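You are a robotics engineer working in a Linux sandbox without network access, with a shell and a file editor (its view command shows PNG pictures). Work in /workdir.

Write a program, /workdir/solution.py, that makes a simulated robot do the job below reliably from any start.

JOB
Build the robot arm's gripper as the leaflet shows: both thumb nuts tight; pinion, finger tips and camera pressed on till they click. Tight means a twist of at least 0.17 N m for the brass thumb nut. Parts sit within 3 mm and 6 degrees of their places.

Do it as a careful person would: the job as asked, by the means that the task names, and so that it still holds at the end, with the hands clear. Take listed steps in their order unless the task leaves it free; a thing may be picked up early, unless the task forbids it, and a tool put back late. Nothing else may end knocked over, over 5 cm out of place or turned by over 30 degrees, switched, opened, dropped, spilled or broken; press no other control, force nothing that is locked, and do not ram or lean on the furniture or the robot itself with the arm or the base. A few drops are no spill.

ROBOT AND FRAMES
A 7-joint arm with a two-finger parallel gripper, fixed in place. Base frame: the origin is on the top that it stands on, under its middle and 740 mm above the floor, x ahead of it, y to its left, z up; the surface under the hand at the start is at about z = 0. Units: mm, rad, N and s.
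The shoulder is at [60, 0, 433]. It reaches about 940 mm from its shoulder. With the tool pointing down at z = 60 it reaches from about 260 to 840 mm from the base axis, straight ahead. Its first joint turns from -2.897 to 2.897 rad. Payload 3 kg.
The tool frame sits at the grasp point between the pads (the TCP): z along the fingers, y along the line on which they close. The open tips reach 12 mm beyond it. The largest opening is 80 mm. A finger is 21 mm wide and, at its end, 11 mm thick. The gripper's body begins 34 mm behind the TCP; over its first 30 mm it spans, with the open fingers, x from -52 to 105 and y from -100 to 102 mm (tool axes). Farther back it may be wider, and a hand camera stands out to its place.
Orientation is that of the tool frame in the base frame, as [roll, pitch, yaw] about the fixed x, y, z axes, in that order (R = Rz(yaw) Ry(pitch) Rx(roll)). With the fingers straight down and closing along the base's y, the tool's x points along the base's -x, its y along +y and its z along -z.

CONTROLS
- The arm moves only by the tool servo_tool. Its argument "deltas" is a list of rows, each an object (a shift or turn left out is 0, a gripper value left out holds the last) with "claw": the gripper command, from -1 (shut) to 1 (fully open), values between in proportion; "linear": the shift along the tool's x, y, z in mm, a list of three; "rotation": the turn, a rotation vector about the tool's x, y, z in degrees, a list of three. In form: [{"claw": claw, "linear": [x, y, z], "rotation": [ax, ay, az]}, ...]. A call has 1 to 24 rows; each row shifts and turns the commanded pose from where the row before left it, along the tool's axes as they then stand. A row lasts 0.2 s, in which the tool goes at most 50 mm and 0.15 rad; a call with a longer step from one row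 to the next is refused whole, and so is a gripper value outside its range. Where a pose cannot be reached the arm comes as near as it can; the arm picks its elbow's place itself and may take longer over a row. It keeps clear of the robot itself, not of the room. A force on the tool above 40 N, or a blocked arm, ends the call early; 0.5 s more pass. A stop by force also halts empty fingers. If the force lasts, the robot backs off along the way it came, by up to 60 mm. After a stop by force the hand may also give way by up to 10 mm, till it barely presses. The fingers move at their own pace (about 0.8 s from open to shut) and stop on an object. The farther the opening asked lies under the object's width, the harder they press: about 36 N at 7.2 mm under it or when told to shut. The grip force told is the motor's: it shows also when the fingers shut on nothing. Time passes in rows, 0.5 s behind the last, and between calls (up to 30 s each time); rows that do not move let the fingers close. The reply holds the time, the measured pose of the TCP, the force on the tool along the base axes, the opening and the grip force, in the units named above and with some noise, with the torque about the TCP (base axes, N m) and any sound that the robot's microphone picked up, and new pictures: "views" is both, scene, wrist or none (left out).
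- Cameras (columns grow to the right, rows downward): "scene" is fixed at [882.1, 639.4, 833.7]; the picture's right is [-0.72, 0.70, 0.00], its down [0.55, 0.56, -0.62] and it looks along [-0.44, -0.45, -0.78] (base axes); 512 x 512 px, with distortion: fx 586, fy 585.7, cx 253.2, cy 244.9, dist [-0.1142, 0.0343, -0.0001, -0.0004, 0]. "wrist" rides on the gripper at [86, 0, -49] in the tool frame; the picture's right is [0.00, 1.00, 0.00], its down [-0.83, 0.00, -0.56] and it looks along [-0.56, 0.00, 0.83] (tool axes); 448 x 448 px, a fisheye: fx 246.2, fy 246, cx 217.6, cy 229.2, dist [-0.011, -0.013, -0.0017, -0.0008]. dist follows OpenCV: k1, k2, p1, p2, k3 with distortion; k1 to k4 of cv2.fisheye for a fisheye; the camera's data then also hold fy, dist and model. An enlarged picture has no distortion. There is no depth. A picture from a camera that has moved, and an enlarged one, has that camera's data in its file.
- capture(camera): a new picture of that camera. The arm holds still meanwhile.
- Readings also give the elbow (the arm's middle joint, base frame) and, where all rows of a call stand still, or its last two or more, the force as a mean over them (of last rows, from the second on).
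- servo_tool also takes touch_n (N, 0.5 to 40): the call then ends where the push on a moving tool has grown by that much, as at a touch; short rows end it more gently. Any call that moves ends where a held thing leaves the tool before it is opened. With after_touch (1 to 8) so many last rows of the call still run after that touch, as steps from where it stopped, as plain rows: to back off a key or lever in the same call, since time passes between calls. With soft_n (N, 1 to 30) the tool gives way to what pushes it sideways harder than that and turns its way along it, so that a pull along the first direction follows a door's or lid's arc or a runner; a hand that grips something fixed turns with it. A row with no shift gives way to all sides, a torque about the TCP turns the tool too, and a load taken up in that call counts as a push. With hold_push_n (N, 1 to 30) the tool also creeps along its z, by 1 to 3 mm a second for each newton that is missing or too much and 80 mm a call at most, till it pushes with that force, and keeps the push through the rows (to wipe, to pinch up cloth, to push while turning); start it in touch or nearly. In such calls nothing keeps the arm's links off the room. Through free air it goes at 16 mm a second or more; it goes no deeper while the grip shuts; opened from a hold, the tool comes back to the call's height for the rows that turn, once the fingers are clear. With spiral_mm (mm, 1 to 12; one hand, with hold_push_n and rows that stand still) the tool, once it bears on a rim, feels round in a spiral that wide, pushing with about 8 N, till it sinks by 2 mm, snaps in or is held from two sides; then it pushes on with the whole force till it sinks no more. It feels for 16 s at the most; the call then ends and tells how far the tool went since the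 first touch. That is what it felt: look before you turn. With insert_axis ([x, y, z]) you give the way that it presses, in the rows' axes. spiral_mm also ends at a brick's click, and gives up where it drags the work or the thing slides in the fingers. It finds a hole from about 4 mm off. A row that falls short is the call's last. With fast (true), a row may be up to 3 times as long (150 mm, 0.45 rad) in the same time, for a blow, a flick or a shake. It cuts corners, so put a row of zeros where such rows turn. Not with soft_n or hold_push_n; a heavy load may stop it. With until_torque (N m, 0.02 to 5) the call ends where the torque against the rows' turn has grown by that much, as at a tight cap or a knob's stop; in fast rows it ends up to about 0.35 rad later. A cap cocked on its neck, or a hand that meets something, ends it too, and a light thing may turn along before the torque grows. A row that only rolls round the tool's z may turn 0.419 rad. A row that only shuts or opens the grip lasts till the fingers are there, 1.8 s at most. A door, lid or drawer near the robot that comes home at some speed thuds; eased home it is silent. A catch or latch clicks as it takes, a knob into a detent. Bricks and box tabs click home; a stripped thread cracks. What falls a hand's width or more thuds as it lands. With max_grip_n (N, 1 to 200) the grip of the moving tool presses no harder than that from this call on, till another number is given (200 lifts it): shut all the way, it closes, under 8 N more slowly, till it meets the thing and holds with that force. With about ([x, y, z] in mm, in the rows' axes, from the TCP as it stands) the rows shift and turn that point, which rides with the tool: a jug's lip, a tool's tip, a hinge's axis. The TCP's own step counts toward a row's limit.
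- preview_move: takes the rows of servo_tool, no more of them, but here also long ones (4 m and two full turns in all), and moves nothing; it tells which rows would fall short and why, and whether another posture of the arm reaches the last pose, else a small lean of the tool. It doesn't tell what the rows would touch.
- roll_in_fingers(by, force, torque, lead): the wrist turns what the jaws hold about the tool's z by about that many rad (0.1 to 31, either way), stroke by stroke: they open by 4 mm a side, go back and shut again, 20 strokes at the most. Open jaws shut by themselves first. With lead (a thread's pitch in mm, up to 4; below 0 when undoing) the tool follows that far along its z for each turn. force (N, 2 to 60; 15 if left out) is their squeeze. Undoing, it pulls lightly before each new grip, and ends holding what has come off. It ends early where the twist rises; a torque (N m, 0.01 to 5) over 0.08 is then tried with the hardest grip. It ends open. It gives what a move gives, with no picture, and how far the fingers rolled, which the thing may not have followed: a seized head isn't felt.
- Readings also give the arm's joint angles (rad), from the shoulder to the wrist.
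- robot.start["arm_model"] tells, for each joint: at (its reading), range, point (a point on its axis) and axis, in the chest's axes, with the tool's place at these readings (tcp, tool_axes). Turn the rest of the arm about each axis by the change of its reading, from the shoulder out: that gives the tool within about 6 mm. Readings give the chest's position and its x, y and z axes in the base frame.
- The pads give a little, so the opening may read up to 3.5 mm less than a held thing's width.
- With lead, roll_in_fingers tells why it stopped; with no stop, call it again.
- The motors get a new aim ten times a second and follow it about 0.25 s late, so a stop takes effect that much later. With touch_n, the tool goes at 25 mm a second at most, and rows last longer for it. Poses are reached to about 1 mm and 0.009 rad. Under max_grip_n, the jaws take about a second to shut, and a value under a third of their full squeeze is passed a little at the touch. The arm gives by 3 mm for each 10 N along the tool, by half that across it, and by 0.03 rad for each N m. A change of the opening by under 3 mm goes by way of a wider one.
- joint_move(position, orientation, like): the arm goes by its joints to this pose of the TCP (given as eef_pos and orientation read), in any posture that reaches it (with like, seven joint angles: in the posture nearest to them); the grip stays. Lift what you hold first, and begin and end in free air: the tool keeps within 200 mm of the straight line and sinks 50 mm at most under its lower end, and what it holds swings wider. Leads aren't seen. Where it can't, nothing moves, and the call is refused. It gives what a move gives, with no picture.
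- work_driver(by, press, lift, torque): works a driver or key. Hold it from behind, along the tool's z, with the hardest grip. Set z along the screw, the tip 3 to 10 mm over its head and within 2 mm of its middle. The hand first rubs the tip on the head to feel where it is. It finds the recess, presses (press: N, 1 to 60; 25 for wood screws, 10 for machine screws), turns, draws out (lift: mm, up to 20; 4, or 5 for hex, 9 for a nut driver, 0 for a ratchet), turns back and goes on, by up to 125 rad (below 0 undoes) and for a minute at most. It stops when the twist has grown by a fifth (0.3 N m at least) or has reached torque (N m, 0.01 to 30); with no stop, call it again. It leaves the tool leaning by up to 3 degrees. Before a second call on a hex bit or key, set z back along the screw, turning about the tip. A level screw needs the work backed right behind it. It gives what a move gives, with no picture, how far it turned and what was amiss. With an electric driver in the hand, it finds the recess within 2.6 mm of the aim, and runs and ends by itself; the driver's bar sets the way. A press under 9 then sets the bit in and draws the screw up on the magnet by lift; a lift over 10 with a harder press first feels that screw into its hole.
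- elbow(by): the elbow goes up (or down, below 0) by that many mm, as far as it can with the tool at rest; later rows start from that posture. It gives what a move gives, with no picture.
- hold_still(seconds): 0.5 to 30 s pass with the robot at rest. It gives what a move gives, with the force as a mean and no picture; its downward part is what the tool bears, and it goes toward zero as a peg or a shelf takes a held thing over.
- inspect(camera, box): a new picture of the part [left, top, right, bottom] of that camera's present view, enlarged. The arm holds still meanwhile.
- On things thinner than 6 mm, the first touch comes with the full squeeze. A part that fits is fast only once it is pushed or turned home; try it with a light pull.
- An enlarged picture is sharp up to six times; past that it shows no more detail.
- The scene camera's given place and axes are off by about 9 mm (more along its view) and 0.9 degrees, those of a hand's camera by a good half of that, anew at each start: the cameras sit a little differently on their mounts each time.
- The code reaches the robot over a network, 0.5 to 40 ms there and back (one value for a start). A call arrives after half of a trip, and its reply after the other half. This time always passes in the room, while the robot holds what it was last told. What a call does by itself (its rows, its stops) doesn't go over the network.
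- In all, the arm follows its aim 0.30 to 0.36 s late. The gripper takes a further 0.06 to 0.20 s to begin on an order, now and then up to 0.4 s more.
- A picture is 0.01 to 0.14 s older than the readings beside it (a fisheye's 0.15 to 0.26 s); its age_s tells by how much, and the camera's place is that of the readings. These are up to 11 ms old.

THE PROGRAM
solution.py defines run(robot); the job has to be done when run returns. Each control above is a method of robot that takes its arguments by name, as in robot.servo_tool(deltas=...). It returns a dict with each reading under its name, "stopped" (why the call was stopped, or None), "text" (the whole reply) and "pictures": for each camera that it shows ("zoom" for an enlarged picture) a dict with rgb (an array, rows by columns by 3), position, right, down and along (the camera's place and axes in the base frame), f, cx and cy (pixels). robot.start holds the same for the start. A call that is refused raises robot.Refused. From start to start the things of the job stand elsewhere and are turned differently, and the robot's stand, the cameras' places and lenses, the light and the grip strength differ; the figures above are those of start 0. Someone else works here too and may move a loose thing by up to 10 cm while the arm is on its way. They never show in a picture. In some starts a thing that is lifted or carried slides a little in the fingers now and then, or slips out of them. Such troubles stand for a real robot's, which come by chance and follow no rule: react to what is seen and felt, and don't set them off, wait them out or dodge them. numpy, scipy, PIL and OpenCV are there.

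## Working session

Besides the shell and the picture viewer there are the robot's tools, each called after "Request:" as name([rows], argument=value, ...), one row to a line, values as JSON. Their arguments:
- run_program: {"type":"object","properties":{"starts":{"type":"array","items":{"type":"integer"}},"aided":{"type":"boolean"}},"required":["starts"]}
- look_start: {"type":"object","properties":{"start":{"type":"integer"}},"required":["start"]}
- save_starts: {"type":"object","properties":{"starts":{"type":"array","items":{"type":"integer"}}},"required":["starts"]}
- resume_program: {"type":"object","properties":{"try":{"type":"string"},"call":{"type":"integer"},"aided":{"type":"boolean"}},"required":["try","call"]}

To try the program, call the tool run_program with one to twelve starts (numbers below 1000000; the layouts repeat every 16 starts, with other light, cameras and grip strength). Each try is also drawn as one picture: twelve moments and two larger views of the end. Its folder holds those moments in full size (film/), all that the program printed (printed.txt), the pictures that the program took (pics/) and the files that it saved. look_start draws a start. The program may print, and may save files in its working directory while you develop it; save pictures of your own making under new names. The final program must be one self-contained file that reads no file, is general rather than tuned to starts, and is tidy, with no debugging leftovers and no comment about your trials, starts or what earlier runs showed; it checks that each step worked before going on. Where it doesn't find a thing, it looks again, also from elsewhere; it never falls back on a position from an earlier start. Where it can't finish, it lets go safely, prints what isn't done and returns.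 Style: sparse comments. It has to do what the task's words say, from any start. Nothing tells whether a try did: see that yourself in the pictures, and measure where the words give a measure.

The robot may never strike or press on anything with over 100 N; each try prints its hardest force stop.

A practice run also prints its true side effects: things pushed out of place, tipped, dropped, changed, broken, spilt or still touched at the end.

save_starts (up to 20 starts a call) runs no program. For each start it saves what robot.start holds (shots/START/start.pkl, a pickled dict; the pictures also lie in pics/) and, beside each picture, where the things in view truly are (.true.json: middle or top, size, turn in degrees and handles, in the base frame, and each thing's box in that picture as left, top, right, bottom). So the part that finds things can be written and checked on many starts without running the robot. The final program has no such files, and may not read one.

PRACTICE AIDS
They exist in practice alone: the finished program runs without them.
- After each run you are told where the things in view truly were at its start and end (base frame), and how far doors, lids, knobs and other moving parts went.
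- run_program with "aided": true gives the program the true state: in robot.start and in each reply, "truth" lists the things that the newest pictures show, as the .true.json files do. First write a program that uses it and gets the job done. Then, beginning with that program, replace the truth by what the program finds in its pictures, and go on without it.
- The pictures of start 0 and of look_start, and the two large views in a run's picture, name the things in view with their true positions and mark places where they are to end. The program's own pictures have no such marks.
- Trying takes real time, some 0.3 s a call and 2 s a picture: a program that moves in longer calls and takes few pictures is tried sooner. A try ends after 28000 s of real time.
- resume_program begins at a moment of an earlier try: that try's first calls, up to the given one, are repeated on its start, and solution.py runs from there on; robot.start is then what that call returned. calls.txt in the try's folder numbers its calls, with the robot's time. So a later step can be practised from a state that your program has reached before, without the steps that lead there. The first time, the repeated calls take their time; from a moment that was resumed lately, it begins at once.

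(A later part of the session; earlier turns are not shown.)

```bash
cd /workdir; cat dev/arm.py dev/plan.py
```

```text
# ---------------------------------------------------------------- the arm's shape and reach

SHOULDER = np.array([60.0, 0.0, 433.0])
GIVE = 0.3  # mm per N along the tool


def down(yaw):
    c, s = np.cos(yaw), np.sin(yaw)
    return np.array([[c, s, 0], [s, -c, 0], [0, 0, -1.0]])


def backed(T, by):
    return shifted(T, -by * T[:3, 2])


def raised(T, height):
    return shifted(T, UP * max(height - T[2, 3], 0))


def lean_of(T):
    axis = np.cross(-UP, T[:3, 2])
    return unit(axis) * np.arctan2(np.linalg.norm(axis), -T[2, 2])


def bearing(place):
    return np.arctan2(place[1] - SHOULDER[1], place[0] - SHOULDER[0])


def wrist_turn(T):
    """How far the hand is turned on the arm, counted so that its blind sector is never crossed."""
    return wrap(yaw_of(turn(-lean_of(T)) @ T[:3, :3]) - np.pi - bearing(T[:3, 3]) - 0.785) + 0.785


def wrist_of(T):
    flange = T[:3, 3] - 207 * T[:3, 2]
    inward = np.cross(T[:3, 2], np.cross(SHOULDER - flange, T[:3, 2]))
    return flange + 88 * unit(inward)


def in_reach(T):
    wrist = wrist_of(T)
    span = np.linalg.norm(wrist - SHOULDER)
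    if not (228 < span < 708 and -1.9 < wrist_turn(T) < 3.45):
        return False
    slope = np.arccos((wrist - SHOULDER)[2] / span) + np.arccos((span ** 2 + 392.8 ** 2 - 326.6 ** 2) / (2 * span * 392.8)) + 0.212
    inward, _, along = T[:3, 2] @ turn((0, 0, bearing(wrist))) @ turn((0, slope, 0))
    return inward > 0 or along > np.cos(0.5)


# The hand in the tool frame, as blocks (x0, x1, y0, y1, front) that reach back for good.
HAND_BODY = np.array([(-35, 35, -104, 104, -28), (-55, 0, -24, 24, -42.5), (-45, 0, -60, 60, -40),
                      (79, 103, -15, 15, -46), (0, 103, -15, 15, -57), (-70, 70, -70, 70, -100)])


def hand_blocks(opening):
    h = opening / 2
    fingers = [(-10.5, 10.5, *sorted((side * h, side * (h + thick))), front)
               for side in (-1, 1) for thick, front in ((11.5, 12), (23, -3.5), (28, -19.5))]
    return np.vstack([fingers, HAND_BODY])


def corners_of(blocks):
    return np.array([(x, y, front) for x0, x1, y0, y1, front in blocks for x in (x0, x1) for y in (y0, y1)])


def hand_solids(opening):
    """What shows of the hand in its own camera."""
    h = opening / 2
    fingers = [Solid([(x, side * y, z) for x in (-10.5, 10.5) for y, z in section])
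               for side in (-1, 1) for section in (((h, 12), (h + 11.5, 12), (h, -9), (h + 12, -9)),
                                                   ((h + 7, -3), (h + 13, -3), (h + 12, -34), (h + 27, -34), (h + 27, -20)))]
    return [*fingers, box(-32, 32, -102, 102, -100, -33)]


def line_between(A, B, step):
    """Poses on the straight way from A to B, one to a row."""
    shift, spin = (B - A)[:3, 3], rotation_between(A, B)
    rows = int(max(np.linalg.norm(shift) / step, np.linalg.norm(spin) / 0.13)) + 1
    return [frame(A[:3, 3] + u * shift, turn(u * spin) @ A[:3, :3]) for u in np.arange(1, rows + 1) / rows]


def lines_through(corners, step):
    return [T for A, B in zip(corners, corners[1:]) if not np.allclose(A, B) for T in line_between(A, B, step)]


def rows_through(start, poses):
    steps = [inverse(A) @ B for A, B in zip([start, *poses], poses)]
    return [{'linear': D[:3, 3].tolist(), 'rotation': Rotation.from_matrix(D[:3, :3]).as_rotvec(degrees=True).tolist()}
            for D in steps]


class Chain:
    """The arm's joints."""

    def __init__(self, start):
        model = start['arm_model']
        chest = frame(start['chest position'], np.array(start['chest axes']).T)
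        self.zero, self.limits = np.array(model['at']), np.array(model['range']).T
        self.points, self.axes = apply(chest, model['point']), np.array(model['axis']) @ chest[:3, :3].T
        self.tool = chest @ frame(model['tcp'], np.array(model['tool_axes']).T)

    def forward(self, angles):
        T, axes, points = np.eye(4), [], []
        for point, axis, R in zip(self.points, self.axes, turn(self.axes * (angles - self.zero)[:, None])):
            axes.append(T[:3, :3] @ axis)
            points.append(apply(T, point))
            T = T @ frame(point - R @ point, R)
        return T @ self.tool, np.array(axes), np.array(points)

    def posture(self, T):
        """Joint angles for the pose, with the elbow up and the forearm untwisted; None if out of reach."""
        angles = np.array([bearing(wrist_of(T)), 0.4, 0, 2.2, 0, 0.5, -wrist_turn(T)])
        freedom = np.diag([1, 1, 0.3, 1, 0.3, 1, 1])
        for _ in range(60):
            now, axes, points = self.forward(angles)
            miss = np.r_[(T - now)[:3, 3] / 300, rotation_between(now, T)]
            if np.linalg.norm(miss) < 1e-3:
                return angles
            J = np.vstack([np.cross(axes, now[:3, 3] - points).T / 300, axes.T])
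            step = freedom @ J.T @ np.linalg.solve(J @ freedom @ J.T + 0.002 * np.eye(6), miss)
            angles = np.clip(angles + step / max(np.abs(step).max() / 0.3, 1), self.limits[0] + 0.04, self.limits[1] - 0.04)
        return None


# ---------------------------------------------------------------- driving the arm

class Arm:
    def __init__(self, robot):
        self.robot = robot
        self.chain = Chain(robot.start)
        self.clicked = False
        self.note(robot.start)
        self.aim = self.pose.copy()
        self.lens = View(robot.start['pictures']['wrist'])
        self.mount = inverse(self.pose) @ self.lens.pose
        self.at_rest = True

    def note(self, reply):
        self.reply = reply
        self.pose = frame(reply['eef_pos'], Rotation.from_euler('xyz', reply['orientation']).as_matrix())
        self.angles = np.array(reply['joint angles'])
        self.width = reply['grip_width']
        self.force = np.array(reply.get('mean force', reply['contact_force']))
        self.twist = reply['moment'][2]
        for sound in re.findall(r'\b(snap|click|pop)\b', ' '.join(re.findall(r'heard:.*', reply['text']))):
            self.clicked = sound != 'pop'
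        self.bumped = 'passed its limit' in (reply.get('stopped') or '')

    def follow(self, poses, **options):
        """Runs through the poses; False if the call was cut short."""
        rows = rows_through(self.aim, poses)
        self.at_rest = False
        for first in range(0, len(rows), 24):
            self.note(self.robot.servo_tool(deltas=rows[first:first + 24], **options))
            if self.reply['stopped'] or 'commanded pose' in self.reply['text']:
                self.aim = self.pose.copy()
                return False
        self.aim = poses[-1] if np.linalg.norm((poses[-1] - self.pose)[:3, 3]) < 15 else self.pose.copy()
        return True

    def move(self, T, step=45.0, rest=0, **options):
        done = self.follow(line_between(self.aim, T, step) + [T] * rest, **options)
        self.at_rest = done and rest > 1
        return done

    def along(self, corners):
        """Goes in straight lines through the corners."""
        poses = lines_through(corners, 30)
        return not poses or self.follow(poses)

    def swing(self, T, angles):
        """Goes to T by the joints; False if that is refused or cut short."""
        try:
            self.note(self.robot.joint_move(position=T[:3, 3].tolist(), like=angles.tolist(),
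                                            orientation=Rotation.from_matrix(T[:3, :3]).as_euler('xyz').tolist()))
        except self.robot.Refused:
            return False
        self.at_rest = False
        self.aim = self.pose.copy() if self.reply['stopped'] else T
        return not self.reply['stopped']

    def spin(self, to, place):
        """Turns the last joint alone to that angle, ending with the TCP at place."""
        angles = np.r_[self.angles[:6], to]
        return self.swing(frame(place, down(yaw_of(self.pose) + self.angles[6] - to)), angles)

    def press(self, force, rows=6, **options):
        self.follow([self.aim] * rows, hold_push_n=force, **options)
        self.aim = backed(self.pose, -GIVE * abs(self.force[2]))

    def ease_off(self):
        """Takes the push off what the hand bears on, without pulling at it."""
        self.follow([self.aim] * 2)
        self.move(shifted(self.aim, GIVE * (self.force[2] - 1) * UP))
        self.aim[2, 3] = self.pose[2, 3]

    def settle(self, T, within=0.4):
        """Goes to T and takes out what the arm misses it by."""
        self.move(T, 20, rest=2)
        for _ in range(3):
            miss, askew = (T - self.pose)[:3, 3], rotation_between(self.pose, T)
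            if np.hypot(*miss[:2]) < within and np.linalg.norm(askew) < 0.012:
                break
            self.move(frame(self.aim[:3, 3] + 0.7 * miss, turn(0.6 * askew) @ self.aim[:3, :3]), rest=2)

    def grip(self, opening, force=200):
        self.note(self.robot.servo_tool(deltas=[{'claw': float(np.clip(opening / 40 - 1, -1, 1))}], max_grip_n=force))

    def pixel_of(self, points, T):
        self.lens.pose = T @ self.mount
        return self.lens.project(points)

    def look(self, point, half):
        """An enlarged picture that spans `half` mm to each side of the point."""
        if not self.at_rest:
            self.note(self.robot.hold_still(seconds=0.5))
            self.at_rest = True
        centre = self.pixel_of(point, self.pose)[0]
        reach = max(np.arctan2(half, np.linalg.norm(point - self.lens.pose[:3, 3])) * self.lens.focal[0], 30)
        if reach > 125:
            view = View(self.robot.capture(camera='wrist')['pictures']['wrist'])
        else:
            centre = np.clip(centre, reach, len(self.lens.rgb) - reach)
            box = [int(v) for v in (*(centre - reach), *(centre + reach))]
            view = View(self.robot.inspect(camera='wrist', box=box)['pictures']['zoom'])
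        view.tool, view.pose = self.pose.copy(), self.pose @ self.mount
        view.hand = [(solid, view.tool) for solid in hand_solids(self.width)]
        return view


# ---------------------------------------------------------------- what stands about

class Room:
    def __init__(self):
        self.housing = None
        self.fixed = [Thing('stand', np.eye(4))]
        self.fitted = []
        self.loose = []
        self.bare = np.zeros(GROUND.shape[:2], bool)

    def things(self, without=None):
        return [thing for thing in self.fixed + self.fitted + self.loose if thing is not without]

    def points(self, without=None):
        return np.concatenate([thing.points for thing in self.things(without)])

    def forget(self, part):
        self.loose = [other for other in self.loose if other is not part]

    def blocks(self):
        return [block for thing in self.fixed + self.fitted if thing.kind != 'wall' for block in thing.blocks]

    def holds(self, part):
        """Whether the part lies within the work space round the housing."""
        wall = self.fixed[-1]
        return np.linalg.norm(part.middle - self.housing.middle) < 560 and apply(inverse(wall.pose), part.middle)[1] > -150


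def clearance(T, blocks, points, most=15.0):
    """How far the hand at T, and the forearm, stay from the points and, but for the finger ends, from the table."""
    least = min(most, apply(T, corners_of(blocks[blocks[:, 4] < 12]))[:, 2].min())
    local = (points - T[:3, 3]) @ T[:3, :3]
    local = local[(np.abs(local[:, 0] - 20) < 90 + most) & (np.abs(local[:, 1]) < 104 + most) & (local[:, 2] < blocks[:, 4].max() + most)]
    for x0, x1, y0, y1, front in blocks:
        x, y, z = local[local[:, 2] < front + least].T
        if len(x):
            gaps = np.maximum([np.abs(x - (x0 + x1) / 2) - (x1 - x0) / 2, np.abs(y - (y0 + y1) / 2) - (y1 - y0) / 2, z - front], 0)
            least = min(least, np.sqrt((gaps ** 2).sum(0).min()))
    wrist = wrist_of(T)
    high = points[points[:, 2] > wrist[2] - 90]
    for joint in (wrist, 0.8 * wrist + 0.2 * SHOULDER, T[:3, 3] - 207 * T[:3, 2]):
        if len(high):
            least = min(least, np.linalg.norm(high - joint, axis=1).min() - 72)
    return least


# ---------------------------------------------------------------- choosing a grip

class Grip:
    """A way to hold a part: the hand's pose on it as it comes in, and once the fingers have turned it square."""

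    def __init__(self, kind, pose, square):
        self.kind, self.pose, self.square = kind, pose, square

    @cached_property
    def width(self):
        return self.breadth(self.square)

    @cached_property
    def span(self):
        return self.breadth(self.pose)

    @cached_property
    def depth(self):
        """How far the fingers reach down the part's sides."""
        x, y, z = apply(inverse(self.pose), SURFACES[self.kind]).T
        return 12 - z[(np.abs(x) < 25) & (np.abs(y) < 25)].min(initial=12)

    def breadth(self, pose):
        x, y, z = apply(inverse(pose), SURFACES[self.kind]).T
        return 2 * np.abs(y[(np.abs(x) < 11) & (z < 12.5) & (np.abs(y) < 32)]).max(initial=0)


def upright_grip(kind, x, y, floor, yaw, lean=0.0, off=0.0, skew=0.0):
    """A grip over (x, y) of a standing part, with the finger ends at height `floor`.

    The hand may lean about its closing line, stand off along the pads, and come in askew.
    """
    hand = frame((off, 0, floor + 5 * np.cos(lean) + 10.5 * abs(np.sin(lean))), down(0) @ turn((0, lean, 0)))
    return Grip(kind, *[backed(flat(x, y, 0, a) @ hand, 7) for a in (yaw + skew, yaw)])


def round_about(x, y, floor, count=4, first=0.0):
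    return [(x, y, floor, first + k * 2 * np.pi / count) for k in range(count)]


HOLDS = {
    'servo': round_about(-18, 0, 30.5, 2),
    'pinion': round_about(0, 0, 2.2, 16, np.pi / 16),
    'jaw': round_about(0, 0, 26.5),
    'bridge': round_about(0, 0, 6),
    'nut': round_about(0, 0, 3, 24),
    'tip': round_about(0, 0, 7) + round_about(0, 0, 14),
    'camera': round_about(0, 0, 10) + round_about(0, 0, 14.5),
}
# Holds that do for moving a part aside, each list with its handicap.
SPARE_HOLDS = {
    'servo': [(0, round_about(-10, 0, 22, 2) + round_about(-10, 0, 30.5, 2))],
    'pinion': [(0, HOLDS['pinion']), (0.3, round_about(0, 0, 7, 16, np.pi / 16))],
    'jaw': [(0, HOLDS['jaw']), (0.2, round_about(-35, 22.5, 10, 2)), (0.5, round_about(-62, 22.5, 12, 2))],
    'bridge': [(0, HOLDS['bridge']), *[(handicap, round_about(0, side * y, 0.8, 2, np.pi / 2))
                                       for handicap, y in ((0.8, 32), (1.0, 42), (1.3, 48), (1.5, 52)) for side in (1, -1)]],
    'nut': [(0, round_about(0, 0, 4, 12)), (0.15, round_about(0, 0, 8, 12))],
    'tip': [(0, round_about(0, 0, 7)), (0.1, round_about(0, 0, 14))],
    'camera': [(0, round_about(0, 0, 8)), (0.1, round_about(0, 0, 14))],
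}
GRIPS = {kind: [upright_grip(kind, *hold) for hold in holds] for kind, holds in HOLDS.items()}


def room_to_grip(part, grip, points):
    """The opening to come in with, and the room that it leaves."""
    T = part.pose @ grip.pose
    if in_reach(T) and clearance(T, HAND_BODY, points, 2) > 1.2 and grip.width > 0 and in_reach(backed(T, grip.depth + 20)):
        for gap in (14, 8):
            blocks = hand_blocks(grip.span + gap)
            room = clearance(T, blocks, points, 8)
            if room > (3 if gap > 8 else 1.2) and clearance(T, blocks, part.points, 2) > 1:
                return grip.span + gap, room - (gap < 14)
    return 0, 0


def fitting_grips(points, part, seat, wrist=0.0):
    """Grips with room where the part lies and at its seat, best first: (grip, opening, seat as turned)."""
    seats = [seat @ flat(0, 0, 0, k * 2 * np.pi / SYMMETRY[part.kind]) for k in range(SYMMETRY[part.kind])]
    options, at_seat = [], {}
    for grip in GRIPS[part.kind]:
        opening, space = room_to_grip(part, grip, points)
        for turned in seats if space > 0 else ():
            T, P = part.pose @ grip.pose, turned @ grip.pose
            key = (*np.round(P[:3, 0], 2), round(P[2, 3]), round(grip.width))
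            if key not in at_seat:
                at_seat[key] = clearance(P, hand_blocks(grip.width + 6), points, 6) if in_reach(P) else 0
            if at_seat[key] > 1:
                effort = abs(wrist_turn(T) - wrist) + abs(wrist_turn(P) - wrist_turn(T))
                options.append((0.3 * effort + 0.3 * grip.pose[2, 3] - space - at_seat[key], len(options), grip, opening, turned))
    return [option[2:] for option in sorted(options)]


def shifting_grips(points, part, worst=np.inf):
    """Grips that do for moving the part elsewhere, the least awkward first: (grip, opening)."""
    skews = (0,) if part.kind in ('nut', 'pinion') else (0, -0.15, 0.15, -0.3, 0.3, -0.5, 0.5, -0.7, 0.7)
    ways = [(handicap + 0.8 * abs(lean) + 0.06 * abs(off) + 2.5 * abs(skew), hold, lean, off, skew)
            for handicap, holds in SPARE_HOLDS[part.kind] for hold in holds
            for off, skew in (product((0, -4, 4, -7, 7), skews) if hold[2] > 1 else product([0], skews[:3]))
            for lean in (0, -0.2, 0.2, -0.35, 0.35, -0.5, 0.5, 0.65, 0.76, 0.83, 0.88)]
    options = []
    for awkward, hold, lean, off, skew in sorted(ways, key=lambda way: way[0]):
        if awkward > min([worst, *(option[0] + 0.1 for option in options)]):
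            break
        grip = upright_grip(part.kind, *hold, lean, off, skew); grip.note = (hold[:3], lean, off, skew)
        opening, space = room_to_grip(part, grip, points)
        if space > 0:
            stretch = max(np.linalg.norm(wrist_of(part.pose @ grip.pose) - SHOULDER) - 690, 0)
            options.append((awkward + 0.02 * stretch + 3 / (space + 0.5) - 0.35, len(options), grip, opening))
    return [option[2:] for option in sorted(options)]


def pinches(kind, axes):
    """Where a hand with these axes gets a fair hold on the part: (its pose there, the pads' contact, width)."""
    local = SURFACES[kind] @ axes
    low, high = local.min(0), local.max(0)
    for x, z in product(np.arange(low[0] - 4, high[0] + 4, 2.5), np.arange(low[2] - 8, high[2] - 5, 2)):
        across, along = np.abs(local[:, 0] - x), local[:, 2] - z
        between, pads = local[(across < 12.5) & (along < 13.5)], local[(across < 10) & (along < 11.5) & (along > -8)]
        if len(pads) > 8 and between[:, 2].min() - z > -25:
            left, right = between[:, 1].min(), between[:, 1].max()
            sides = [pads[np.abs(pads[:, 1] - y) < 1][:, ::2] for y in (left, right)]
            contact = min(map(len, sides))
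            if contact > 3 and right - left < 56 and np.linalg.norm(sides[0].mean(0) - sides[1].mean(0)) < 5:
                yield frame(axes @ (x, (left + right) / 2, z), axes), contact, right - left


def righting_grips(points, part, top=UP):
    """Grips that turn a toppled part toward upright, best first: (grip, opening, how it is then put down)."""
    up, shape = part.pose[2, :3], SURFACES[part.kind]
    round_part = part.kind in ('nut', 'pinion') and abs(up[2]) < 0.98
    lines = np.array([unit(np.cross(UP, up))] if round_part else np.eye(3)[:2])
    leans = np.arange(-0.55, 0.91, 0.05)
    hands = down(0) @ turn(np.outer(leans, (0, 1, 0)))
    corners = corners_of(hand_blocks(50))
    lowest = (hands[:, 2] @ corners.T).min(1)
    ways = []
    for line in (line for line in (*lines, *-lines) if abs(line @ up) < 0.6):
        ahead = unit(np.cross(up, line))
        level = turn(-ahead * np.arcsin(line @ up))
        for lean in leans[1::2]:
            axes = np.c_[ahead, line, np.cross(ahead, line)] @ turn((0, lean, 0))
            tilts = np.arccos(np.clip(hands[:, 2] @ axes.T @ top, -1, 1))
            for square, contact, width in pinches(part.kind, axes):
                depths = (hands[:, 2] @ apply(inverse(square), shape).T).min(1)
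                costs = np.where(lowest > depths + 1.5, np.maximum(tilts, 0.1) + 0.1 * np.abs(leans), np.inf)
                k = np.argmin(costs)
                cost = costs[k] + 0.1 * abs(lean) + 2 / contact + 0.002 * np.linalg.norm(square[:3, 3] - shape.mean(0))
                lie = frame((0, 0, -depths[k]), hands[k]) @ inverse(square)
                poses = [square] if abs(line @ up) < 0.05 else [square, frame(square[:3, 3], level @ axes)]
                for extra, pose in enumerate(poses):
                    if cost < 4 and apply(part.pose @ pose, corners_of(hand_blocks(width + 14)))[:, 2].min() > 1.5:
                        ways.append((cost + extra * abs(line @ up), len(ways), Grip(part.kind, pose, square), lie))
    chosen = []
    for cost, _, grip, lie in sorted(ways):
        if all(np.linalg.norm(rotation_between(grip.pose, other.pose)) > 0.15 for other, _, _ in chosen):
            opening, space = room_to_grip(part, grip, points)
            if space > 0:
                grip.note = (round(cost, 2), 'lean', np.linalg.norm(lean_of(part.pose @ grip.pose)).round(2), 'left', np.arccos(min(lie[2, :3] @ top, 1)).round(2))
                chosen.append((grip, opening, flat(0, 0, 0, yaw_of(part.pose @ grip.pose)) @ lie))
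                yield chosen[-1]


def free_places(room, part, grip, seat, lie=None):
    """Poses on bare table where the part can be put down from this grip: as in lie, or else ready to be fitted."""
    points, ready = room.points(without=part), lie is None
    lie = flat(0, 0, 0, yaw_of(part.pose)) if ready else lie
    lie = shifted(lie, Thing(part.kind, lie).middle * (-1, -1, 0))
    bare = cv2.distanceTransform(room.bare.astype(np.uint8), cv2.DIST_L2, 5) * CELL
    places = GROUND[::5, ::5][bare[::5, ::5] > 35]
    out = np.linalg.norm(places[:, :2] - SHOULDER[:2], axis=1)
    places = places[(out > 300) & (out < 660) & (np.linalg.norm(places[:, :2] - room.housing.pose[:2, 3], axis=1) > 150)]
    others = cKDTree(points[:, :2])
    effort = (np.linalg.norm(places - part.middle, axis=1) + 0.5 * np.linalg.norm(places - seat[:3, 3], axis=1)
              - 3 * np.minimum(others.query(places[:, :2])[0], 60 + part.radius))
    start = wrist_turn(part.pose @ grip.square)
    for place in places[np.argsort(effort)][:150]:
        for spin in (0, 0.5, -0.5, 1, -1, 1.6, -1.6, 2.3, -2.3, 3.1):
            there = Thing(part.kind, flat(*place, spin) @ lie)
            foot = there.points[::10, :2]
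            T = there.pose @ grip.square
            if (sample(bare, foot[None] / CELL + len(bare) / 2).min() > 25 and others.query(foot)[0].min() > 25
                    and in_reach(T) and in_reach(backed(T, 80)) and in_reach(raised(T, 100)) and abs(wrist_turn(T) - start) < 3.5
                    and clearance(T, hand_blocks(grip.width + 14), points) > (2.5 if ready else 1)
                    and (not ready or fitting_grips(points, there, seat))):
                yield there.pose
                break
```

```bash
cd /workdir; cat dev/job0.py dev/debug.py
```

```text
# ---------------------------------------------------------------- getting about and looking

class GiveUp(Exception):
    pass


class Scout:
    """Moves the hand about the room and keeps track of where things are."""

    def __init__(self, robot):
        self.robot = robot
        self.arm = Arm(robot)
        self.room = Room()
        self.table = None
        self.held = None
        self.doubted = []

    def gauge(self):
        """A function that tells how much room the hand and its load have at a pose."""
        blocks, points = hand_blocks(self.arm.width), self.room.points()
        if not self.held:
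            return lambda T: clearance(T, blocks, points)
        load, tree = self.held.points[::3], cKDTree(points)
        return lambda T: min(clearance(T, blocks, points), apply(T, load)[:, 2].min(),
                             tree.query(apply(T, load), distance_upper_bound=20)[0].min() - 2)

    def travel(self, goal):
        """Goes to goal by the lowest clear way; False if there is none."""
        arm, room_at = self.arm, self.gauge()
        if room_at(goal) < 1:
            return False

        def way_up(T, height):
            least = min(10.0, room_at(T) - 1.5)
            outward = 90 * turn((0, 0, bearing(T[:3, 3])))[:, 0]
            for back, out in ((0, 0), (40, 0), (90, 0), (15, outward), (50, outward)):
                corners = [T, backed(T, back), shifted(backed(T, back), out)]
                corners.append(raised(corners[-1], height))
                if all(in_reach(P) and room_at(P) > least for P in lines_through(corners, 12)):
                    return corners
            return None

        def is_clear(first, last):
            shares = np.linspace(0, 1, int(np.abs(last - first) @ (50, 50, 30, 30, 15, 20, 8)) + 3)[1:]
            return all(room_at(arm.chain.forward(first + u * (last - first))[0]) > 9 for u in shares)

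        near = np.linalg.norm((goal - arm.aim)[:2, 3]) < 40
        for height in (0 if near else 110, 130, 160, 200, 85, 260, 330):
            leave, arrive = way_up(arm.aim, height) or [arm.aim], way_up(goal, height)
            first = arm.angles if np.allclose(leave[-1], arm.aim) else arm.chain.posture(leave[-1])
            last = arrive and arm.chain.posture(arrive[-1])
            if first is not None and last is not None and is_clear(first, last):
                if arm.along(leave) and is_clear(arm.angles, last) and arm.swing(arrive[-1], last) and arm.along(arrive[::-1]):
                    return True
                if arm.bumped:
                    raise GiveUp('the hand met something on its way')
                if self.held and arm.width < self.grip.width - 4.5:
                    break
        return False

    def viewpoints(self, target, height, slants, suits):
        """Poses from which the camera sees the target, the handiest first."""
        turns = np.r_[wrist_turn(self.arm.aim), np.linspace(-1.57, 3.14, 7)]
        options = []
        for slant in slants:
            for side in np.arange(8 if slant else 1) * np.pi / 4:
                eye = target + height * np.array([np.tan(slant) * np.cos(side), np.tan(slant) * np.sin(side), 1])
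                if not suits(unit(target - eye)):
                    continue
                for wrist, lean in product(turns, (0, -0.45) if slant > 0.6 else (0,)):
                    axes = down(wrist + np.pi + bearing(eye)) @ turn((0, lean, 0))
                    T = frame(eye - axes @ self.arm.mount[:3, 3], axes)
                    column, row = self.arm.pixel_of(target, T)[0]
                    if 130 < column < 310 and 60 < row < 230 and in_reach(T):
                        effort = np.linalg.norm((T - self.arm.aim)[:3, 3]) + 90 * abs(wrist_turn(T) - turns[0])
                        options.append((effort + 500 * slant + abs(column - 218), len(options), eye, T))
        return [(eye, T) for _, _, eye, T in sorted(options)]

    def go_and_look(self, target, half, height, slants=(0, 0.3, 0.55, 0.75, 0.9), suits=lambda way: True, part=None):
        """A picture of the target from the best place that the hand can get to, or None."""
        options = self.viewpoints(target, height, slants, suits)
        if part:
            options.sort(key=lambda option: round(5 * behind(option[0], part.points[::20], self.room.blocks()).mean()))
        room_at = self.gauge()
        free = (T for _, T in options if room_at(T) > 10)
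        for _, T in zip(range(8), free):
            if self.travel(T):
                return self.arm.look(target, half)
        return None

    def find_housing(self):
        """Finds housing and leaflet in the scene camera, then measures the housing with the hand's."""
        scene = View(self.robot.start['pictures']['scene'])
        for swing in (0.6, -1.2, 0.6, None):
            table = table_tint(scene)
            rough = None if table is None else find_housing(scene, table)
            leaflet = rough and find_leaflet(scene, table, rough)
            if leaflet:
                break
            if swing is None:
                raise GiveUp('the housing and the leaflet were not found')
            about = frame(SHOULDER) @ flat(0, 0, 0, swing) @ frame(-SHOULDER)
            self.arm.move(raised(self.arm.aim, 340))
            self.arm.move(about @ self.arm.aim, rest=2)
            scene = View(self.robot.capture(camera='scene')['pictures']['scene'])
        rough = refine(scene, rough, reaches=(4, 3, 2, 2))
        self.room.fixed += [rough, leaflet]
        self.calibrate(rough)
        rough.pose = rough.pose @ flat(0, 0, 0, np.pi * (rough.pose[:3, 0] @ self.room.housing.pose[:3, 0] < 0))
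        error = self.room.housing.pose @ inverse(rough.pose)
        housing, leaflet = self.room.housing, Thing('leaflet', error @ leaflet.pose)
        back = apply(inverse(housing.pose), leaflet.pose[:3, 3])[1]
        wall = Thing('wall', housing.pose @ flat(0, back, 0, np.pi * (back > 0)))
        self.room.fixed[1:] = [housing, Thing('peg', housing.pose), leaflet, wall]

    def calibrate(self, rough):
        """Fits the housing's place and the camera's mount together, from all round."""
        arm, place = self.arm, rough.pose[:3, 3]
        first = self.go_and_look(place + 30 * UP, 200, 250)
        self.table = first and table_tint(first)
        housing = self.table is not None and find_housing(first, self.table)
        if not housing:
            raise GiveUp('the hand camera does not find the housing')
        ends = [refine(first, Thing('housing', housing.pose @ flat(0, 0, 0, a))) for a in (0, np.pi)]
        housing = min(ends, key=lambda h: sample(first.ink('light'), first.project(apply(h.pose, (*PEG, 46)))[None])[0, 0])
        place, views = housing.pose[:3, 3], [first]
        stations = [(-1.5, -40, 0, 150, 0), (-1.5, 50, 50, 140, 0), (0, -20, -50, 140, 0), (0, -10, 0, 150, 0.3),
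                    (1.6, -30, 0, 150, 0), (3.0, 10, 40, 140, -0.3), (3.0, -50, -30, 150, 0)]
        for wrist, back, side, height, tilt in stations if wrist_turn(arm.aim) < 0.8 else stations[::-1]:
            axes = down(wrist + np.pi + bearing(place))
            if self.travel(frame(place + axes @ (back, side, -height), axes @ turn((0, tilt, 0)))):
                views.append(arm.look(place + 30 * UP, 90))
        mount = arm.mount

        def scene(x):
            for view in views:
                view.pose = view.tool @ mount @ frame(x[4:7], turn(x[7:]))
            return [(view, flat(*x[:4]), FEATURES['housing'], ()) for view in views]

        start = np.r_[place[:2], 0, yaw_of(housing.pose), np.zeros(6)]
        spread = (8, 8, 0.5, 0.05, 6, 6, 10, 0.015, 0.015, 0.015)
        DEBUG(views=views, housing=housing, mount=mount)
        x, matched, _ = fit_edges(scene, start, spread, (50, 35, 25, 16, 10, 6, 4, 3, 3))
        say('calibration', x.round(3), matched)
        if matched < 0.6:
            raise GiveUp('the housing could not be measured')
        self.room.housing = Thing('housing', flat(*x[:4]))
        arm.mount = mount @ frame(x[4:7], turn(x[7:]))

    def note_parts(self, view):
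        """Replaces what is known of the loose parts in view by what the picture shows."""
        table = table_tint(view)
        self.table = self.table if table is None else table
        hiding = self.room.blocks() + view.hand
        seen = spot(view, self.table, hiding)
        self.room.bare |= ground_map(view, colour_masks(view, self.table)['table']) > 0.5
        DEBUG(survey=view, fixed=self.room.fixed + self.room.fitted, parts=seen)

        def grade(part):
            """How well the picture shows a part at that place."""
            pixels = view.project(part.points[::20])
            inside = ((pixels > 5) & (pixels < len(view.rgb) - 5)).all(1).mean()
            way = view.pose[:3, 3] - part.middle
            return (inside * (1 - behind(view.pose[:3, 3], part.points[::20], hiding).mean())) ** 3 * view.focal[0] * way[2] / (way @ way)

        for part in seen:
            part.grade = grade(part)
        kept = [old for old in self.room.loose if grade(old) < max(0.6 * old.grade, 0.2)]
        fresh = [new for new in seen if new.grade > 0.2 and self.room.holds(new) and not any(new.overlaps(old) for old in kept)]
        self.room.loose = kept + fresh
        return fresh

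    def survey(self, wanted=None, turn_by=0.0):
        """Looks over the table on both sides of the housing; with a kind, only till one is seen."""
        for out in (1, 0, -1):
            towards = turn((0, 0, turn_by)) @ self.room.housing.pose[:3, 0] * out
            view = self.go_and_look(self.room.housing.pose[:3, 3] + 260 * towards, 300, 290,
                                    (0.3, 0.55) if out else (0, 0.3), lambda way: way @ towards >= 0)
            if view and any(part.kind == wanted for part in self.note_parts(view)):
                return

    def look_closer(self, part):
        """The part as measured from close by, or None if it does not stand there."""
        view = self.go_and_look(part.middle, 100, 230, part=part)
        self.room.forget(part)
        seen = [new for new in (self.note_parts(view) if view else ()) if new.kind == part.kind]
        for new in sorted(seen, key=lambda p: np.linalg.norm(p.middle - part.middle)):
            fitted = refine(view, new, self.room.blocks())
            say('located', part.kind, fitted.middle[:2].round(1), round(np.degrees(yaw_of(fitted.pose))), round(new.score, 2), round(fitted.score, 2))
            if fitted.score > (0.6 if part.kind in ('servo', 'bridge') else 0.8):
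                new.pose = fitted.pose
                return new
        return None

    def examine(self, part):
        """The part as measured from several sides, however it lies, or None if it is not there."""
        place, views = part.middle, []
        for _ in range(3):
            ways = [unit(place - view.pose[:3, 3]) for view in views]
            view = self.go_and_look(place, 85, 160, (0.55, 0.75, 0.3), lambda way: all(way @ other < 0.78 for other in ways), part)
            views += [view] if view else []
        self.room.loose = [other for other in self.room.loose if other.kind != part.kind or np.linalg.norm(other.middle - place) > 30]
        DEBUG(examine=views, part=part, others=self.room.things(), table=self.table, truth=list(TRUTH))
        found = len(views) > 1 and find_lying(views, self.table, part.kind, place, self.room.things())
        if not found:
            say('examined', part.kind, 'nothing', len(views))
            return None
        say('examined', part.kind, found.middle.round(1), 'tilt', round(np.degrees(found.tilt)), 'low', found.points[:, 2].min().round(1), round(found.score, 2), len(views), near_truth(found.middle))
        if found.tilt < 0.12:
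            found.pose = flat(*found.pose[:3, 3], yaw_of(found.pose))
        if found.points[:, 2].min() < 3:
            found.pose = shifted(found.pose, -UP * (found.pose[2, 3] if found.tilt < 0.12 else found.points[:, 2].min()))
        self.room.loose = [other for other in self.room.loose if not other.overlaps(found)] + [found]
        return found

    def promise(self, part):
        doubts = sum(part.kind == other.kind and part.overlaps(other) for other in self.doubted)
        return part.score + part.disturbed - np.linalg.norm(part.middle - self.room.housing.middle) / 1000 - 0.7 * doubts

    def locate(self, kind):
        """A loose part of the kind, measured from close by."""
        for turn_by in (0, 0.5, -0.5, 1.57, None):
            for _ in range(4):
                known = [part for part in self.room.loose if part.kind == kind and self.promise(part) > -1]
                if known:
                    guess = max(known, key=self.promise)
                    part = not guess.disturbed and self.look_closer(guess) or self.examine(guess)
                    if part:
                        return part
                    self.doubted.append(guess)
            if turn_by is not None:
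                self.survey(kind, turn_by)
        part = self.examine(Thing(kind, shifted(self.room.housing.pose, RIM * UP)))
        if not part:
            raise GiveUp(f'no loose {kind} was found')
        return part


import pickle, time
np.set_printoptions(suppress=True, linewidth=200, precision=3)
LOG = []
def DEBUG(**k):
    for v in k.get('views', []): v.inks = {}
    def plain(v):
        if isinstance(v, View): return dict(picture=v.picture, pose=v.pose.copy(), tool=getattr(v, 'tool', None), width=getattr(v, 'width', None))
        if isinstance(v, Thing): return (v.kind, v.pose.copy(), v.score)
        if isinstance(v, (list, tuple)): return [plain(u) for u in v]
        return v
    with open('log.pkl', 'ab') as f: pickle.dump({n: plain(v) for n, v in k.items()}, f)
_look = Arm.look
def look(self, *a):
    v = _look(self, *a); v.width = self.width; return v
Arm.look = look
class Spy:
    def __init__(s, robot): s.r = robot; s.n = 0
    def __getattr__(s, name):
        f = getattr(s.r, name)
        if name in ('start', 'Refused'): return f
        def call(**k):
            r = f(**k); s.n += 1
            with open('spy.txt', 'a') as o:
                keep = [l for l in r['text'].split('\n') if not l.startswith(('chest', 'elbow'))]
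                o.write(f"{s.n} {name} {({a: b for a, b in k.items() if a != 'deltas'})} rows={len(k.get('deltas', []))} | " + ' | '.join(keep) + '\n')
            if r.get('truth'): TRUTH[:] = r['truth']
            return r
        return call
TRUTH = []

def say(*a):
    with open('say.txt', 'a') as f: print(*a, file=f)
_print = print
def print(*a, **k):
    _print(*a, **k)
    if not k: say('!!', *a)

def near_truth(place):
    t = sorted(TRUTH, key=lambda t: np.linalg.norm(np.array(t['centre']) - place))[:1]
    return [(t[0]['name'].split()[-1], t[0]['centre'], t[0]['yaw'], t[0].get('tilt'))] if t else []
```

```bash
cd /workdir; cat dev/job1.py
```

```text
# ---------------------------------------------------------------- the job

class Step:
    """A part's place on the housing, and how far above it the part first meets its guide."""

    def __init__(self, name, kind, place, entry):
        self.name, self.kind, self.seat, self.entry = name, kind, flat(*place), entry


STEPS = [
    Step('servo', 'servo', (0, 0, 7, 0), 28),
    Step('pinion', 'pinion', (0, 0, 46.6, 0), 7),
    *[Step(f'jaw {k + 1}', 'jaw', (side * JAW_POST, 0, DECK, k * np.pi), 23.5) for k, side in enumerate((1, -1))],
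    Step('bridge plate', 'bridge', (0, 0, POST_TOP, 0), 15.5),
    *[Step(f'thumb nut {k + 1}', 'nut', (0, y, POST_TOP + 4, 0), 11.5) for k, y in enumerate(STUDS)],
    *[Step(f'finger tip {k + 1}', 'tip', (side * JAW_POST, 0, DECK + 43.8, 0), 13.5) for k, side in enumerate((1, -1))],
    Step('camera', 'camera', (*PEG, DECK, 0), 12),
]
CLICKING = ('pinion', 'tip', 'camera')
PITCH, TIGHT = 1.0, 0.25


class Astray(Exception):
    """A part is not where, or not held how, it was taken to be."""


class Handler(Scout):
    """Takes parts up and sets them down."""

    def pick(self, part, grip, opening):
        """Takes the part up; False if the hand cannot get to it."""
        arm = self.arm
        arm.grip(opening)
        if not self.travel(backed(part.pose @ grip.pose, grip.depth + 20)):
            return False
        view = arm.look(part.middle, part.radius + 12)
        hiding = self.room.blocks()
        if behind(view.pose[:3, 3], part.points[::10], hiding).mean() < 0.6:
            now = refine(view, part, hiding, (20, 12, 8, 5, 3, 3))
            DEBUG(close=view, part=now)
            say('close', (now.middle - part.middle)[:2].round(1), rotation_between(part.pose, now.pose)[2].round(3), round(now.score, 2))
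            if now.score < 0.5 or np.linalg.norm(now.middle - part.middle) > 4:
                raise Astray(f'the {part.kind} is not where it was seen')
            part.pose = now.pose
        T = part.pose @ grip.pose
        arm.settle(backed(T, grip.depth + 5))
        arm.move(T, 5, touch_n=5)
        self.say('down')
        if np.linalg.norm((arm.pose - T)[:3, 3]) < 4:
            arm.grip(0)
        if not grip.width - 4 < arm.width < max(grip.width, grip.span) + 1.5:
            self.say('missed')
            arm.grip(opening)
            arm.move(backed(T, grip.depth + 20), 15)
            raise Astray(f'the fingers did not close on the {part.kind}')
        self.room.loose.remove(part)
        self.grip, self.held = grip, Thing(part.kind, inverse(grip.square))
        view = self.look_at_held()
        stands = arm.pose @ self.held.pose
        stands = refine(view, Thing(part.kind, flat(*stands[:2, 3], part.pose[2, 3], yaw_of(stands))), hiding, (25, 16, 10, 6, 4, 3))
        if stands.score > 0.5:
            self.held.pose = inverse(arm.pose) @ stands.pose
        self.first_sight = self.sight_of_held(view, self.held.pose)
        say('held', (self.held.pose @ grip.square)[:3, 3].round(1), rotation_between(inverse(grip.square), self.held.pose).round(3), round(stands.score, 2), 'w', arm.width, grip.width)
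        arm.move(shifted(backed(arm.aim, 15), 5 * UP), 10)
        self.check_hold()
        return True

    def look_at_held(self):
        return self.arm.look(apply(self.arm.pose, self.held.middle), self.held.radius + 10)

    def sight_of_held(self, view, guess, reaches=(25, 16, 10, 6, 4, 3)):
        """The held part in the tool frame, as the picture shows it."""
        def pose(x):
            return frame(x[:3], turn(x[3:])) @ guess
        x, matched, _ = fit_edges(lambda x: [(view, view.tool @ pose(x), FEATURES[self.held.kind], ())], np.zeros(6),
                                  (3, 0.5, 3, 0.01, 0.08, 0.02), reaches)
        DEBUG(inhand=view, held=Thing(self.held.kind, guess), x=x)
        return Thing(self.held.kind, pose(x), matched)

    def check_hold(self):
        if self.arm.width < self.grip.width - 4.5:
            self.say('DROPPED')
            self.held = None
            raise Astray(f'the {self.grip.kind} slipped out of the fingers')

    def carry(self, where, height):
        """Brings the held part to that height over its place; the hand's pose for it there, or None."""
        reached = self.travel(shifted(where @ inverse(self.held.pose), height * UP))
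        self.check_hold()
        return where @ inverse(self.held.pose) if reached else None

    def note_sliding(self):
        """Looks whether the part has slid in the fingers; False if its pose there is no longer known."""
        now = self.sight_of_held(self.look_at_held(), self.first_sight.pose)
        slide = now.pose @ inverse(self.first_sight.pose)
        moved = np.linalg.norm(apply(slide, self.held.points) - self.held.points, axis=1).max()
        say('slide', slide[:3, 3].round(1), rotation_between(np.eye(4), slide).round(3), round(moved, 1), round(self.first_sight.score, 2), round(now.score, 2), 'SLID' if moved > 1.2 or now.score < 0.45 else '')
        if now.score < 0.45:
            return False
        if moved > 1.2:
            self.held.pose, self.first_sight = slide @ self.held.pose, now
        return True

    def set_down(self, there):
        """Sets the held part down on the table; False if the hand cannot get there."""
        arm = self.arm
        T = self.carry(there, 25)
        if T is None:
            return False
        if self.note_sliding() and self.gauge()(shifted(there @ inverse(self.held.pose), 3 * UP)) > 1:
            T = there @ inverse(self.held.pose)
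            arm.move(shifted(T, 15 * UP), 10)
        arm.move(shifted(T, -2 * UP), 5, touch_n=3)
        self.say('set down')
        arm.grip(self.grip.width + 12)
        self.room.loose.append(Thing(self.held.kind, there))
        self.held = None
        arm.move(backed(arm.aim, self.grip.depth + 20), 15)
        return True

    def put_aside(self, seat):
        """Frees the hand of what it holds."""
        part = Thing(self.held.kind, self.arm.pose @ self.held.pose)
        for _, there in zip(range(4), free_places(self.room, part, self.grip, seat)):
            if self.set_down(there):
                return
        raise GiveUp(f'there is no place to set the {part.kind} down')

    def shift(self, part, seat):
        """Moves an awkwardly placed part to where it can be gripped for fitting."""
        for grip, opening in shifting_grips(self.room.points(without=part), part)[:5]:
            say('shift', part.kind, grip.x, grip.y, grip.floor, 'lean', grip.lean, 'off', grip.off, 'skew', grip.skew)
            if any(True for _ in free_places(self.room, part, grip, seat)) and self.pick(part, grip, opening):
                return self.put_aside(seat)
        raise Astray(f'the hand cannot get at the {part.kind}')


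class Builder(Handler):
    def build(self):
        self.find_housing()
        self.survey()
        say([(p.kind[:3], *p.middle[:2].round().astype(int).tolist()) for p in self.room.loose])
        self.clear_surroundings()
        for step in STEPS:
            self.fit(step)
        self.inspect_work()

    def seat_of(self, step):
        return self.room.housing.pose @ step.seat

    def clear_surroundings(self):
        """Moves parts off the housing that the growing assembly would shut in."""
        housing = self.room.housing
        for index, step in {step.kind: (index, step) for index, step in enumerate(STEPS)}.values():
            points = np.concatenate([housing.points, *[Thing(s.kind, self.seat_of(s)).points for s in STEPS[:index]]])
            for part in [p for p in self.room.loose if p.kind == step.kind and np.linalg.norm(p.middle - housing.middle) < 160]:
                if index and not shifting_grips(points, part, 0.7):
                    try:
                        part = self.look_closer(part)
                        if part:
                            self.shift(part, self.seat_of(step))
                    except Astray as trouble:
                        print(trouble)

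    def fit(self, step):
        seat = self.seat_of(step)
        say('==', step.name, self.arm.reply['time'])
        for _ in range(10):
            try:
                part = self.locate(step.kind)
                for grip, opening, turned in fitting_grips(self.room.points(without=part), part, seat, wrist_turn(self.arm.aim))[:3]:
                    if self.pick(part, grip, opening):
                        return self.install(step, turned)
                self.shift(part, seat)
            except Astray as trouble:
                print(f'{step.name}: {trouble}')
                if self.held:
                    self.put_aside(seat)
        raise GiveUp(f'the {step.name} could not be fitted')

    def install(self, step, seat):
        arm, room = self.arm, self.room
        if step.kind == 'nut':
            seat = seat @ flat(0, 0, 0, 2.8 - wrist_turn(seat @ inverse(self.held.pose)))
        top = max(thing.points[:, 2].max() for thing in (room.housing, *room.fitted))
        if self.carry(seat, top + 14 - seat[2, 3]) is None:
            raise Astray('the hand cannot bring it to its place')
        for _ in range(3):
            if self.insert(step, seat):
                break
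        else:
            raise Astray('it does not go in')
        if step.kind == 'nut':
            self.screw_down(seat)
        arm.grip(self.grip.width + 6)
        self.held = None
        arm.move(raised(arm.aim, top + 45), 15)
        if step.kind in CLICKING and not arm.clicked:
            say('LOST CLICK')
        part = Thing(step.kind, seat)
        if not self.is_seated(part):
            raise Astray('it is not seen in its place')
        room.fitted.append(part)

    def insert(self, step, seat):
        """Lowers the held part onto its guide and presses it home; False, with the part lifted off, if it sticks."""
        arm = self.arm
        arm.move(shifted(seat @ inverse(self.held.pose), (step.entry + 8) * UP), 15, rest=2, touch_n=8)
        self.check_hold()
        known = self.note_sliding()
        P = seat @ inverse(self.held.pose)
        if not known or np.linalg.norm(lean_of(P)) > 0.12 or clearance(P, hand_blocks(self.grip.width + 6), self.room.points()) < 0.3:
            raise Astray('it has slid in the fingers')
        over = shifted(P, (step.entry + 4) * UP)
        arm.settle(over)
        arm.clicked = False
        arm.move(shifted(P, -1.5 * UP), 3, touch_n=4)
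        self.say('in')
        arm.press(5)
        self.say(f'pressed, left {(arm.pose - P)[2, 3]:.1f}')
        if (arm.pose - P)[2, 3] > step.entry - 2.5 and step.kind != 'pinion':
            arm.press(10, spiral_mm=3)
            self.say(f'SPIRAL, left {(arm.pose - P)[2, 3]:.1f}')
        if step.kind != 'nut' and not arm.clicked and (arm.pose - P)[2, 3] > 1.5:
            arm.press(10, rows=12)
            self.say(f'pressed 10, left {(arm.pose - P)[2, 3]:.1f}')
        left = (arm.pose - P)[2, 3]
        arm.ease_off()
        self.say('eased')
        self.check_hold()
        if self.click_home(P) if step.kind in CLICKING else left < (step.entry - 2.5 if step.kind == 'nut' else 2):
            return True
        arm.move(raised(arm.aim, over[2, 3] + 4), 5, touch_n=15)
        return False

    def click_home(self, P):
        """Pushes the held part home briskly, a few times if need be, till its catch is heard to take."""
        arm = self.arm
        for _ in range(5):
            if arm.clicked or (arm.pose - P)[2, 3] > 3:
                break
            arm.move(shifted(arm.aim, 4.5 * UP), 3, rest=2)
            arm.move(shifted(arm.aim, -7.5 * UP), 3, rest=2)
            self.say('brisk')
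            arm.ease_off()
            self.say('eased')
        return arm.clicked

    def screw_down(self, seat):
        """Runs the nut down, stroke by stroke, with a light grip that slips once it bears."""
        arm = self.arm
        first, last = arm.chain.limits[:, 6] + (0.3, -0.25)
        home = (seat @ inverse(self.held.pose))[2, 3]
        place = np.r_[seat[:2, 3], arm.pose[2, 3]]
        for _ in range(16):
            arm.grip(0, 10)
            place[2] = max(place[2] - PITCH * (last - arm.angles[6]) / (2 * np.pi), home)
            arm.spin(last, place)
            bears = arm.twist > 0.06 and place[2] < home + 2
            self.say(f'stroke {arm.twist:.2f}')
            self.check_hold()
            arm.grip(self.grip.width + 6)
            arm.spin(first, place)
            if (bears or place[2] == home) and self.tighten(place):
                return
        raise GiveUp('a thumb nut does not get tight')

    def tighten(self, place):
        """Turns on with a firm grip till the fingers slip on the nut; False if it is not tight by then."""
        arm = self.arm
        for force in (32, 200):
            arm.grip(0, force)
            twists = []
            for _ in range(12):
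                arm.spin(arm.angles[6] + 0.06, place)
                twists.append(arm.twist)
                if len(twists) > 2 and np.mean(twists[-3:]) > TIGHT:
                    self.say(f'tight {arm.reply["grasp_force"]} {twists}')
                    return True
            self.say(f'NOT tight {arm.reply["grasp_force"]} {twists}')
            if np.mean(twists[6:]) < 0.08:
                break
        arm.grip(self.grip.width + 6)
        return False

    def is_seated(self, part):
        hiding = [block for thing in self.room.fitted if thing is not part for block in thing.blocks]
        view = self.arm.look(part.middle, part.radius + 15)
        seen = refine(view, part, hiding, (12, 8, 5, 3, 3))
        DEBUG(after=view, fixed=[seen])
        truth = [(apply(inverse(self.room.housing.pose), t['centre']).round(1), t['yaw'], t['tilt']) for t in TRUTH if np.linalg.norm(np.array(t['centre']) - part.middle) < 8]
        say('seated', (seen.middle - part.middle)[:2].round(1), rotation_between(part.pose, seen.pose)[2].round(3), round(seen.score, 2), truth[:1])
        return True

    def inspect_work(self):
        pass

    def withdraw(self):
        """Sets down what is still held and takes the hand clear of the work."""
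        arm = self.arm
        if self.held:
            with suppress(GiveUp, Astray):
                self.put_aside(self.seat_of(STEPS[len(self.room.fitted)]))
        if self.held:
            arm.move(shifted(arm.aim, -arm.pose[2, 3] * UP), 5, touch_n=3)
            arm.grip(self.grip.width + 12)
            self.held = None
            arm.move(backed(arm.aim, 40), 5, touch_n=10)
        with suppress(GiveUp):
            if not self.travel(raised(arm.aim, 220)):
                arm.move(backed(arm.aim, 40), 5, touch_n=10)

    def say(self, tag):
        r = self.arm.reply
        extra = [l[:50] for l in r['text'].split('\n') if l.startswith(('heard', 'stopped', 'spiral', 'felt'))]
        say(tag, r['time'], apply(inverse(self.room.housing.pose), self.arm.pose[:3, 3]).round(1), 'F', self.arm.force.round(1), 'w', r['grip_width'], *extra)


def run(robot):
    builder = Builder(Spy(robot))
    try:
        builder.build()
    except (GiveUp, robot.Refused) as why:
        print(f'Stopped: {why}.')
    builder.withdraw()
    left = [step.name for step in STEPS[len(builder.room.fitted):]]
    print(f'Not fitted: {", ".join(left)}.' if left else 'The gripper is built.', builder.arm.reply['time'])
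```

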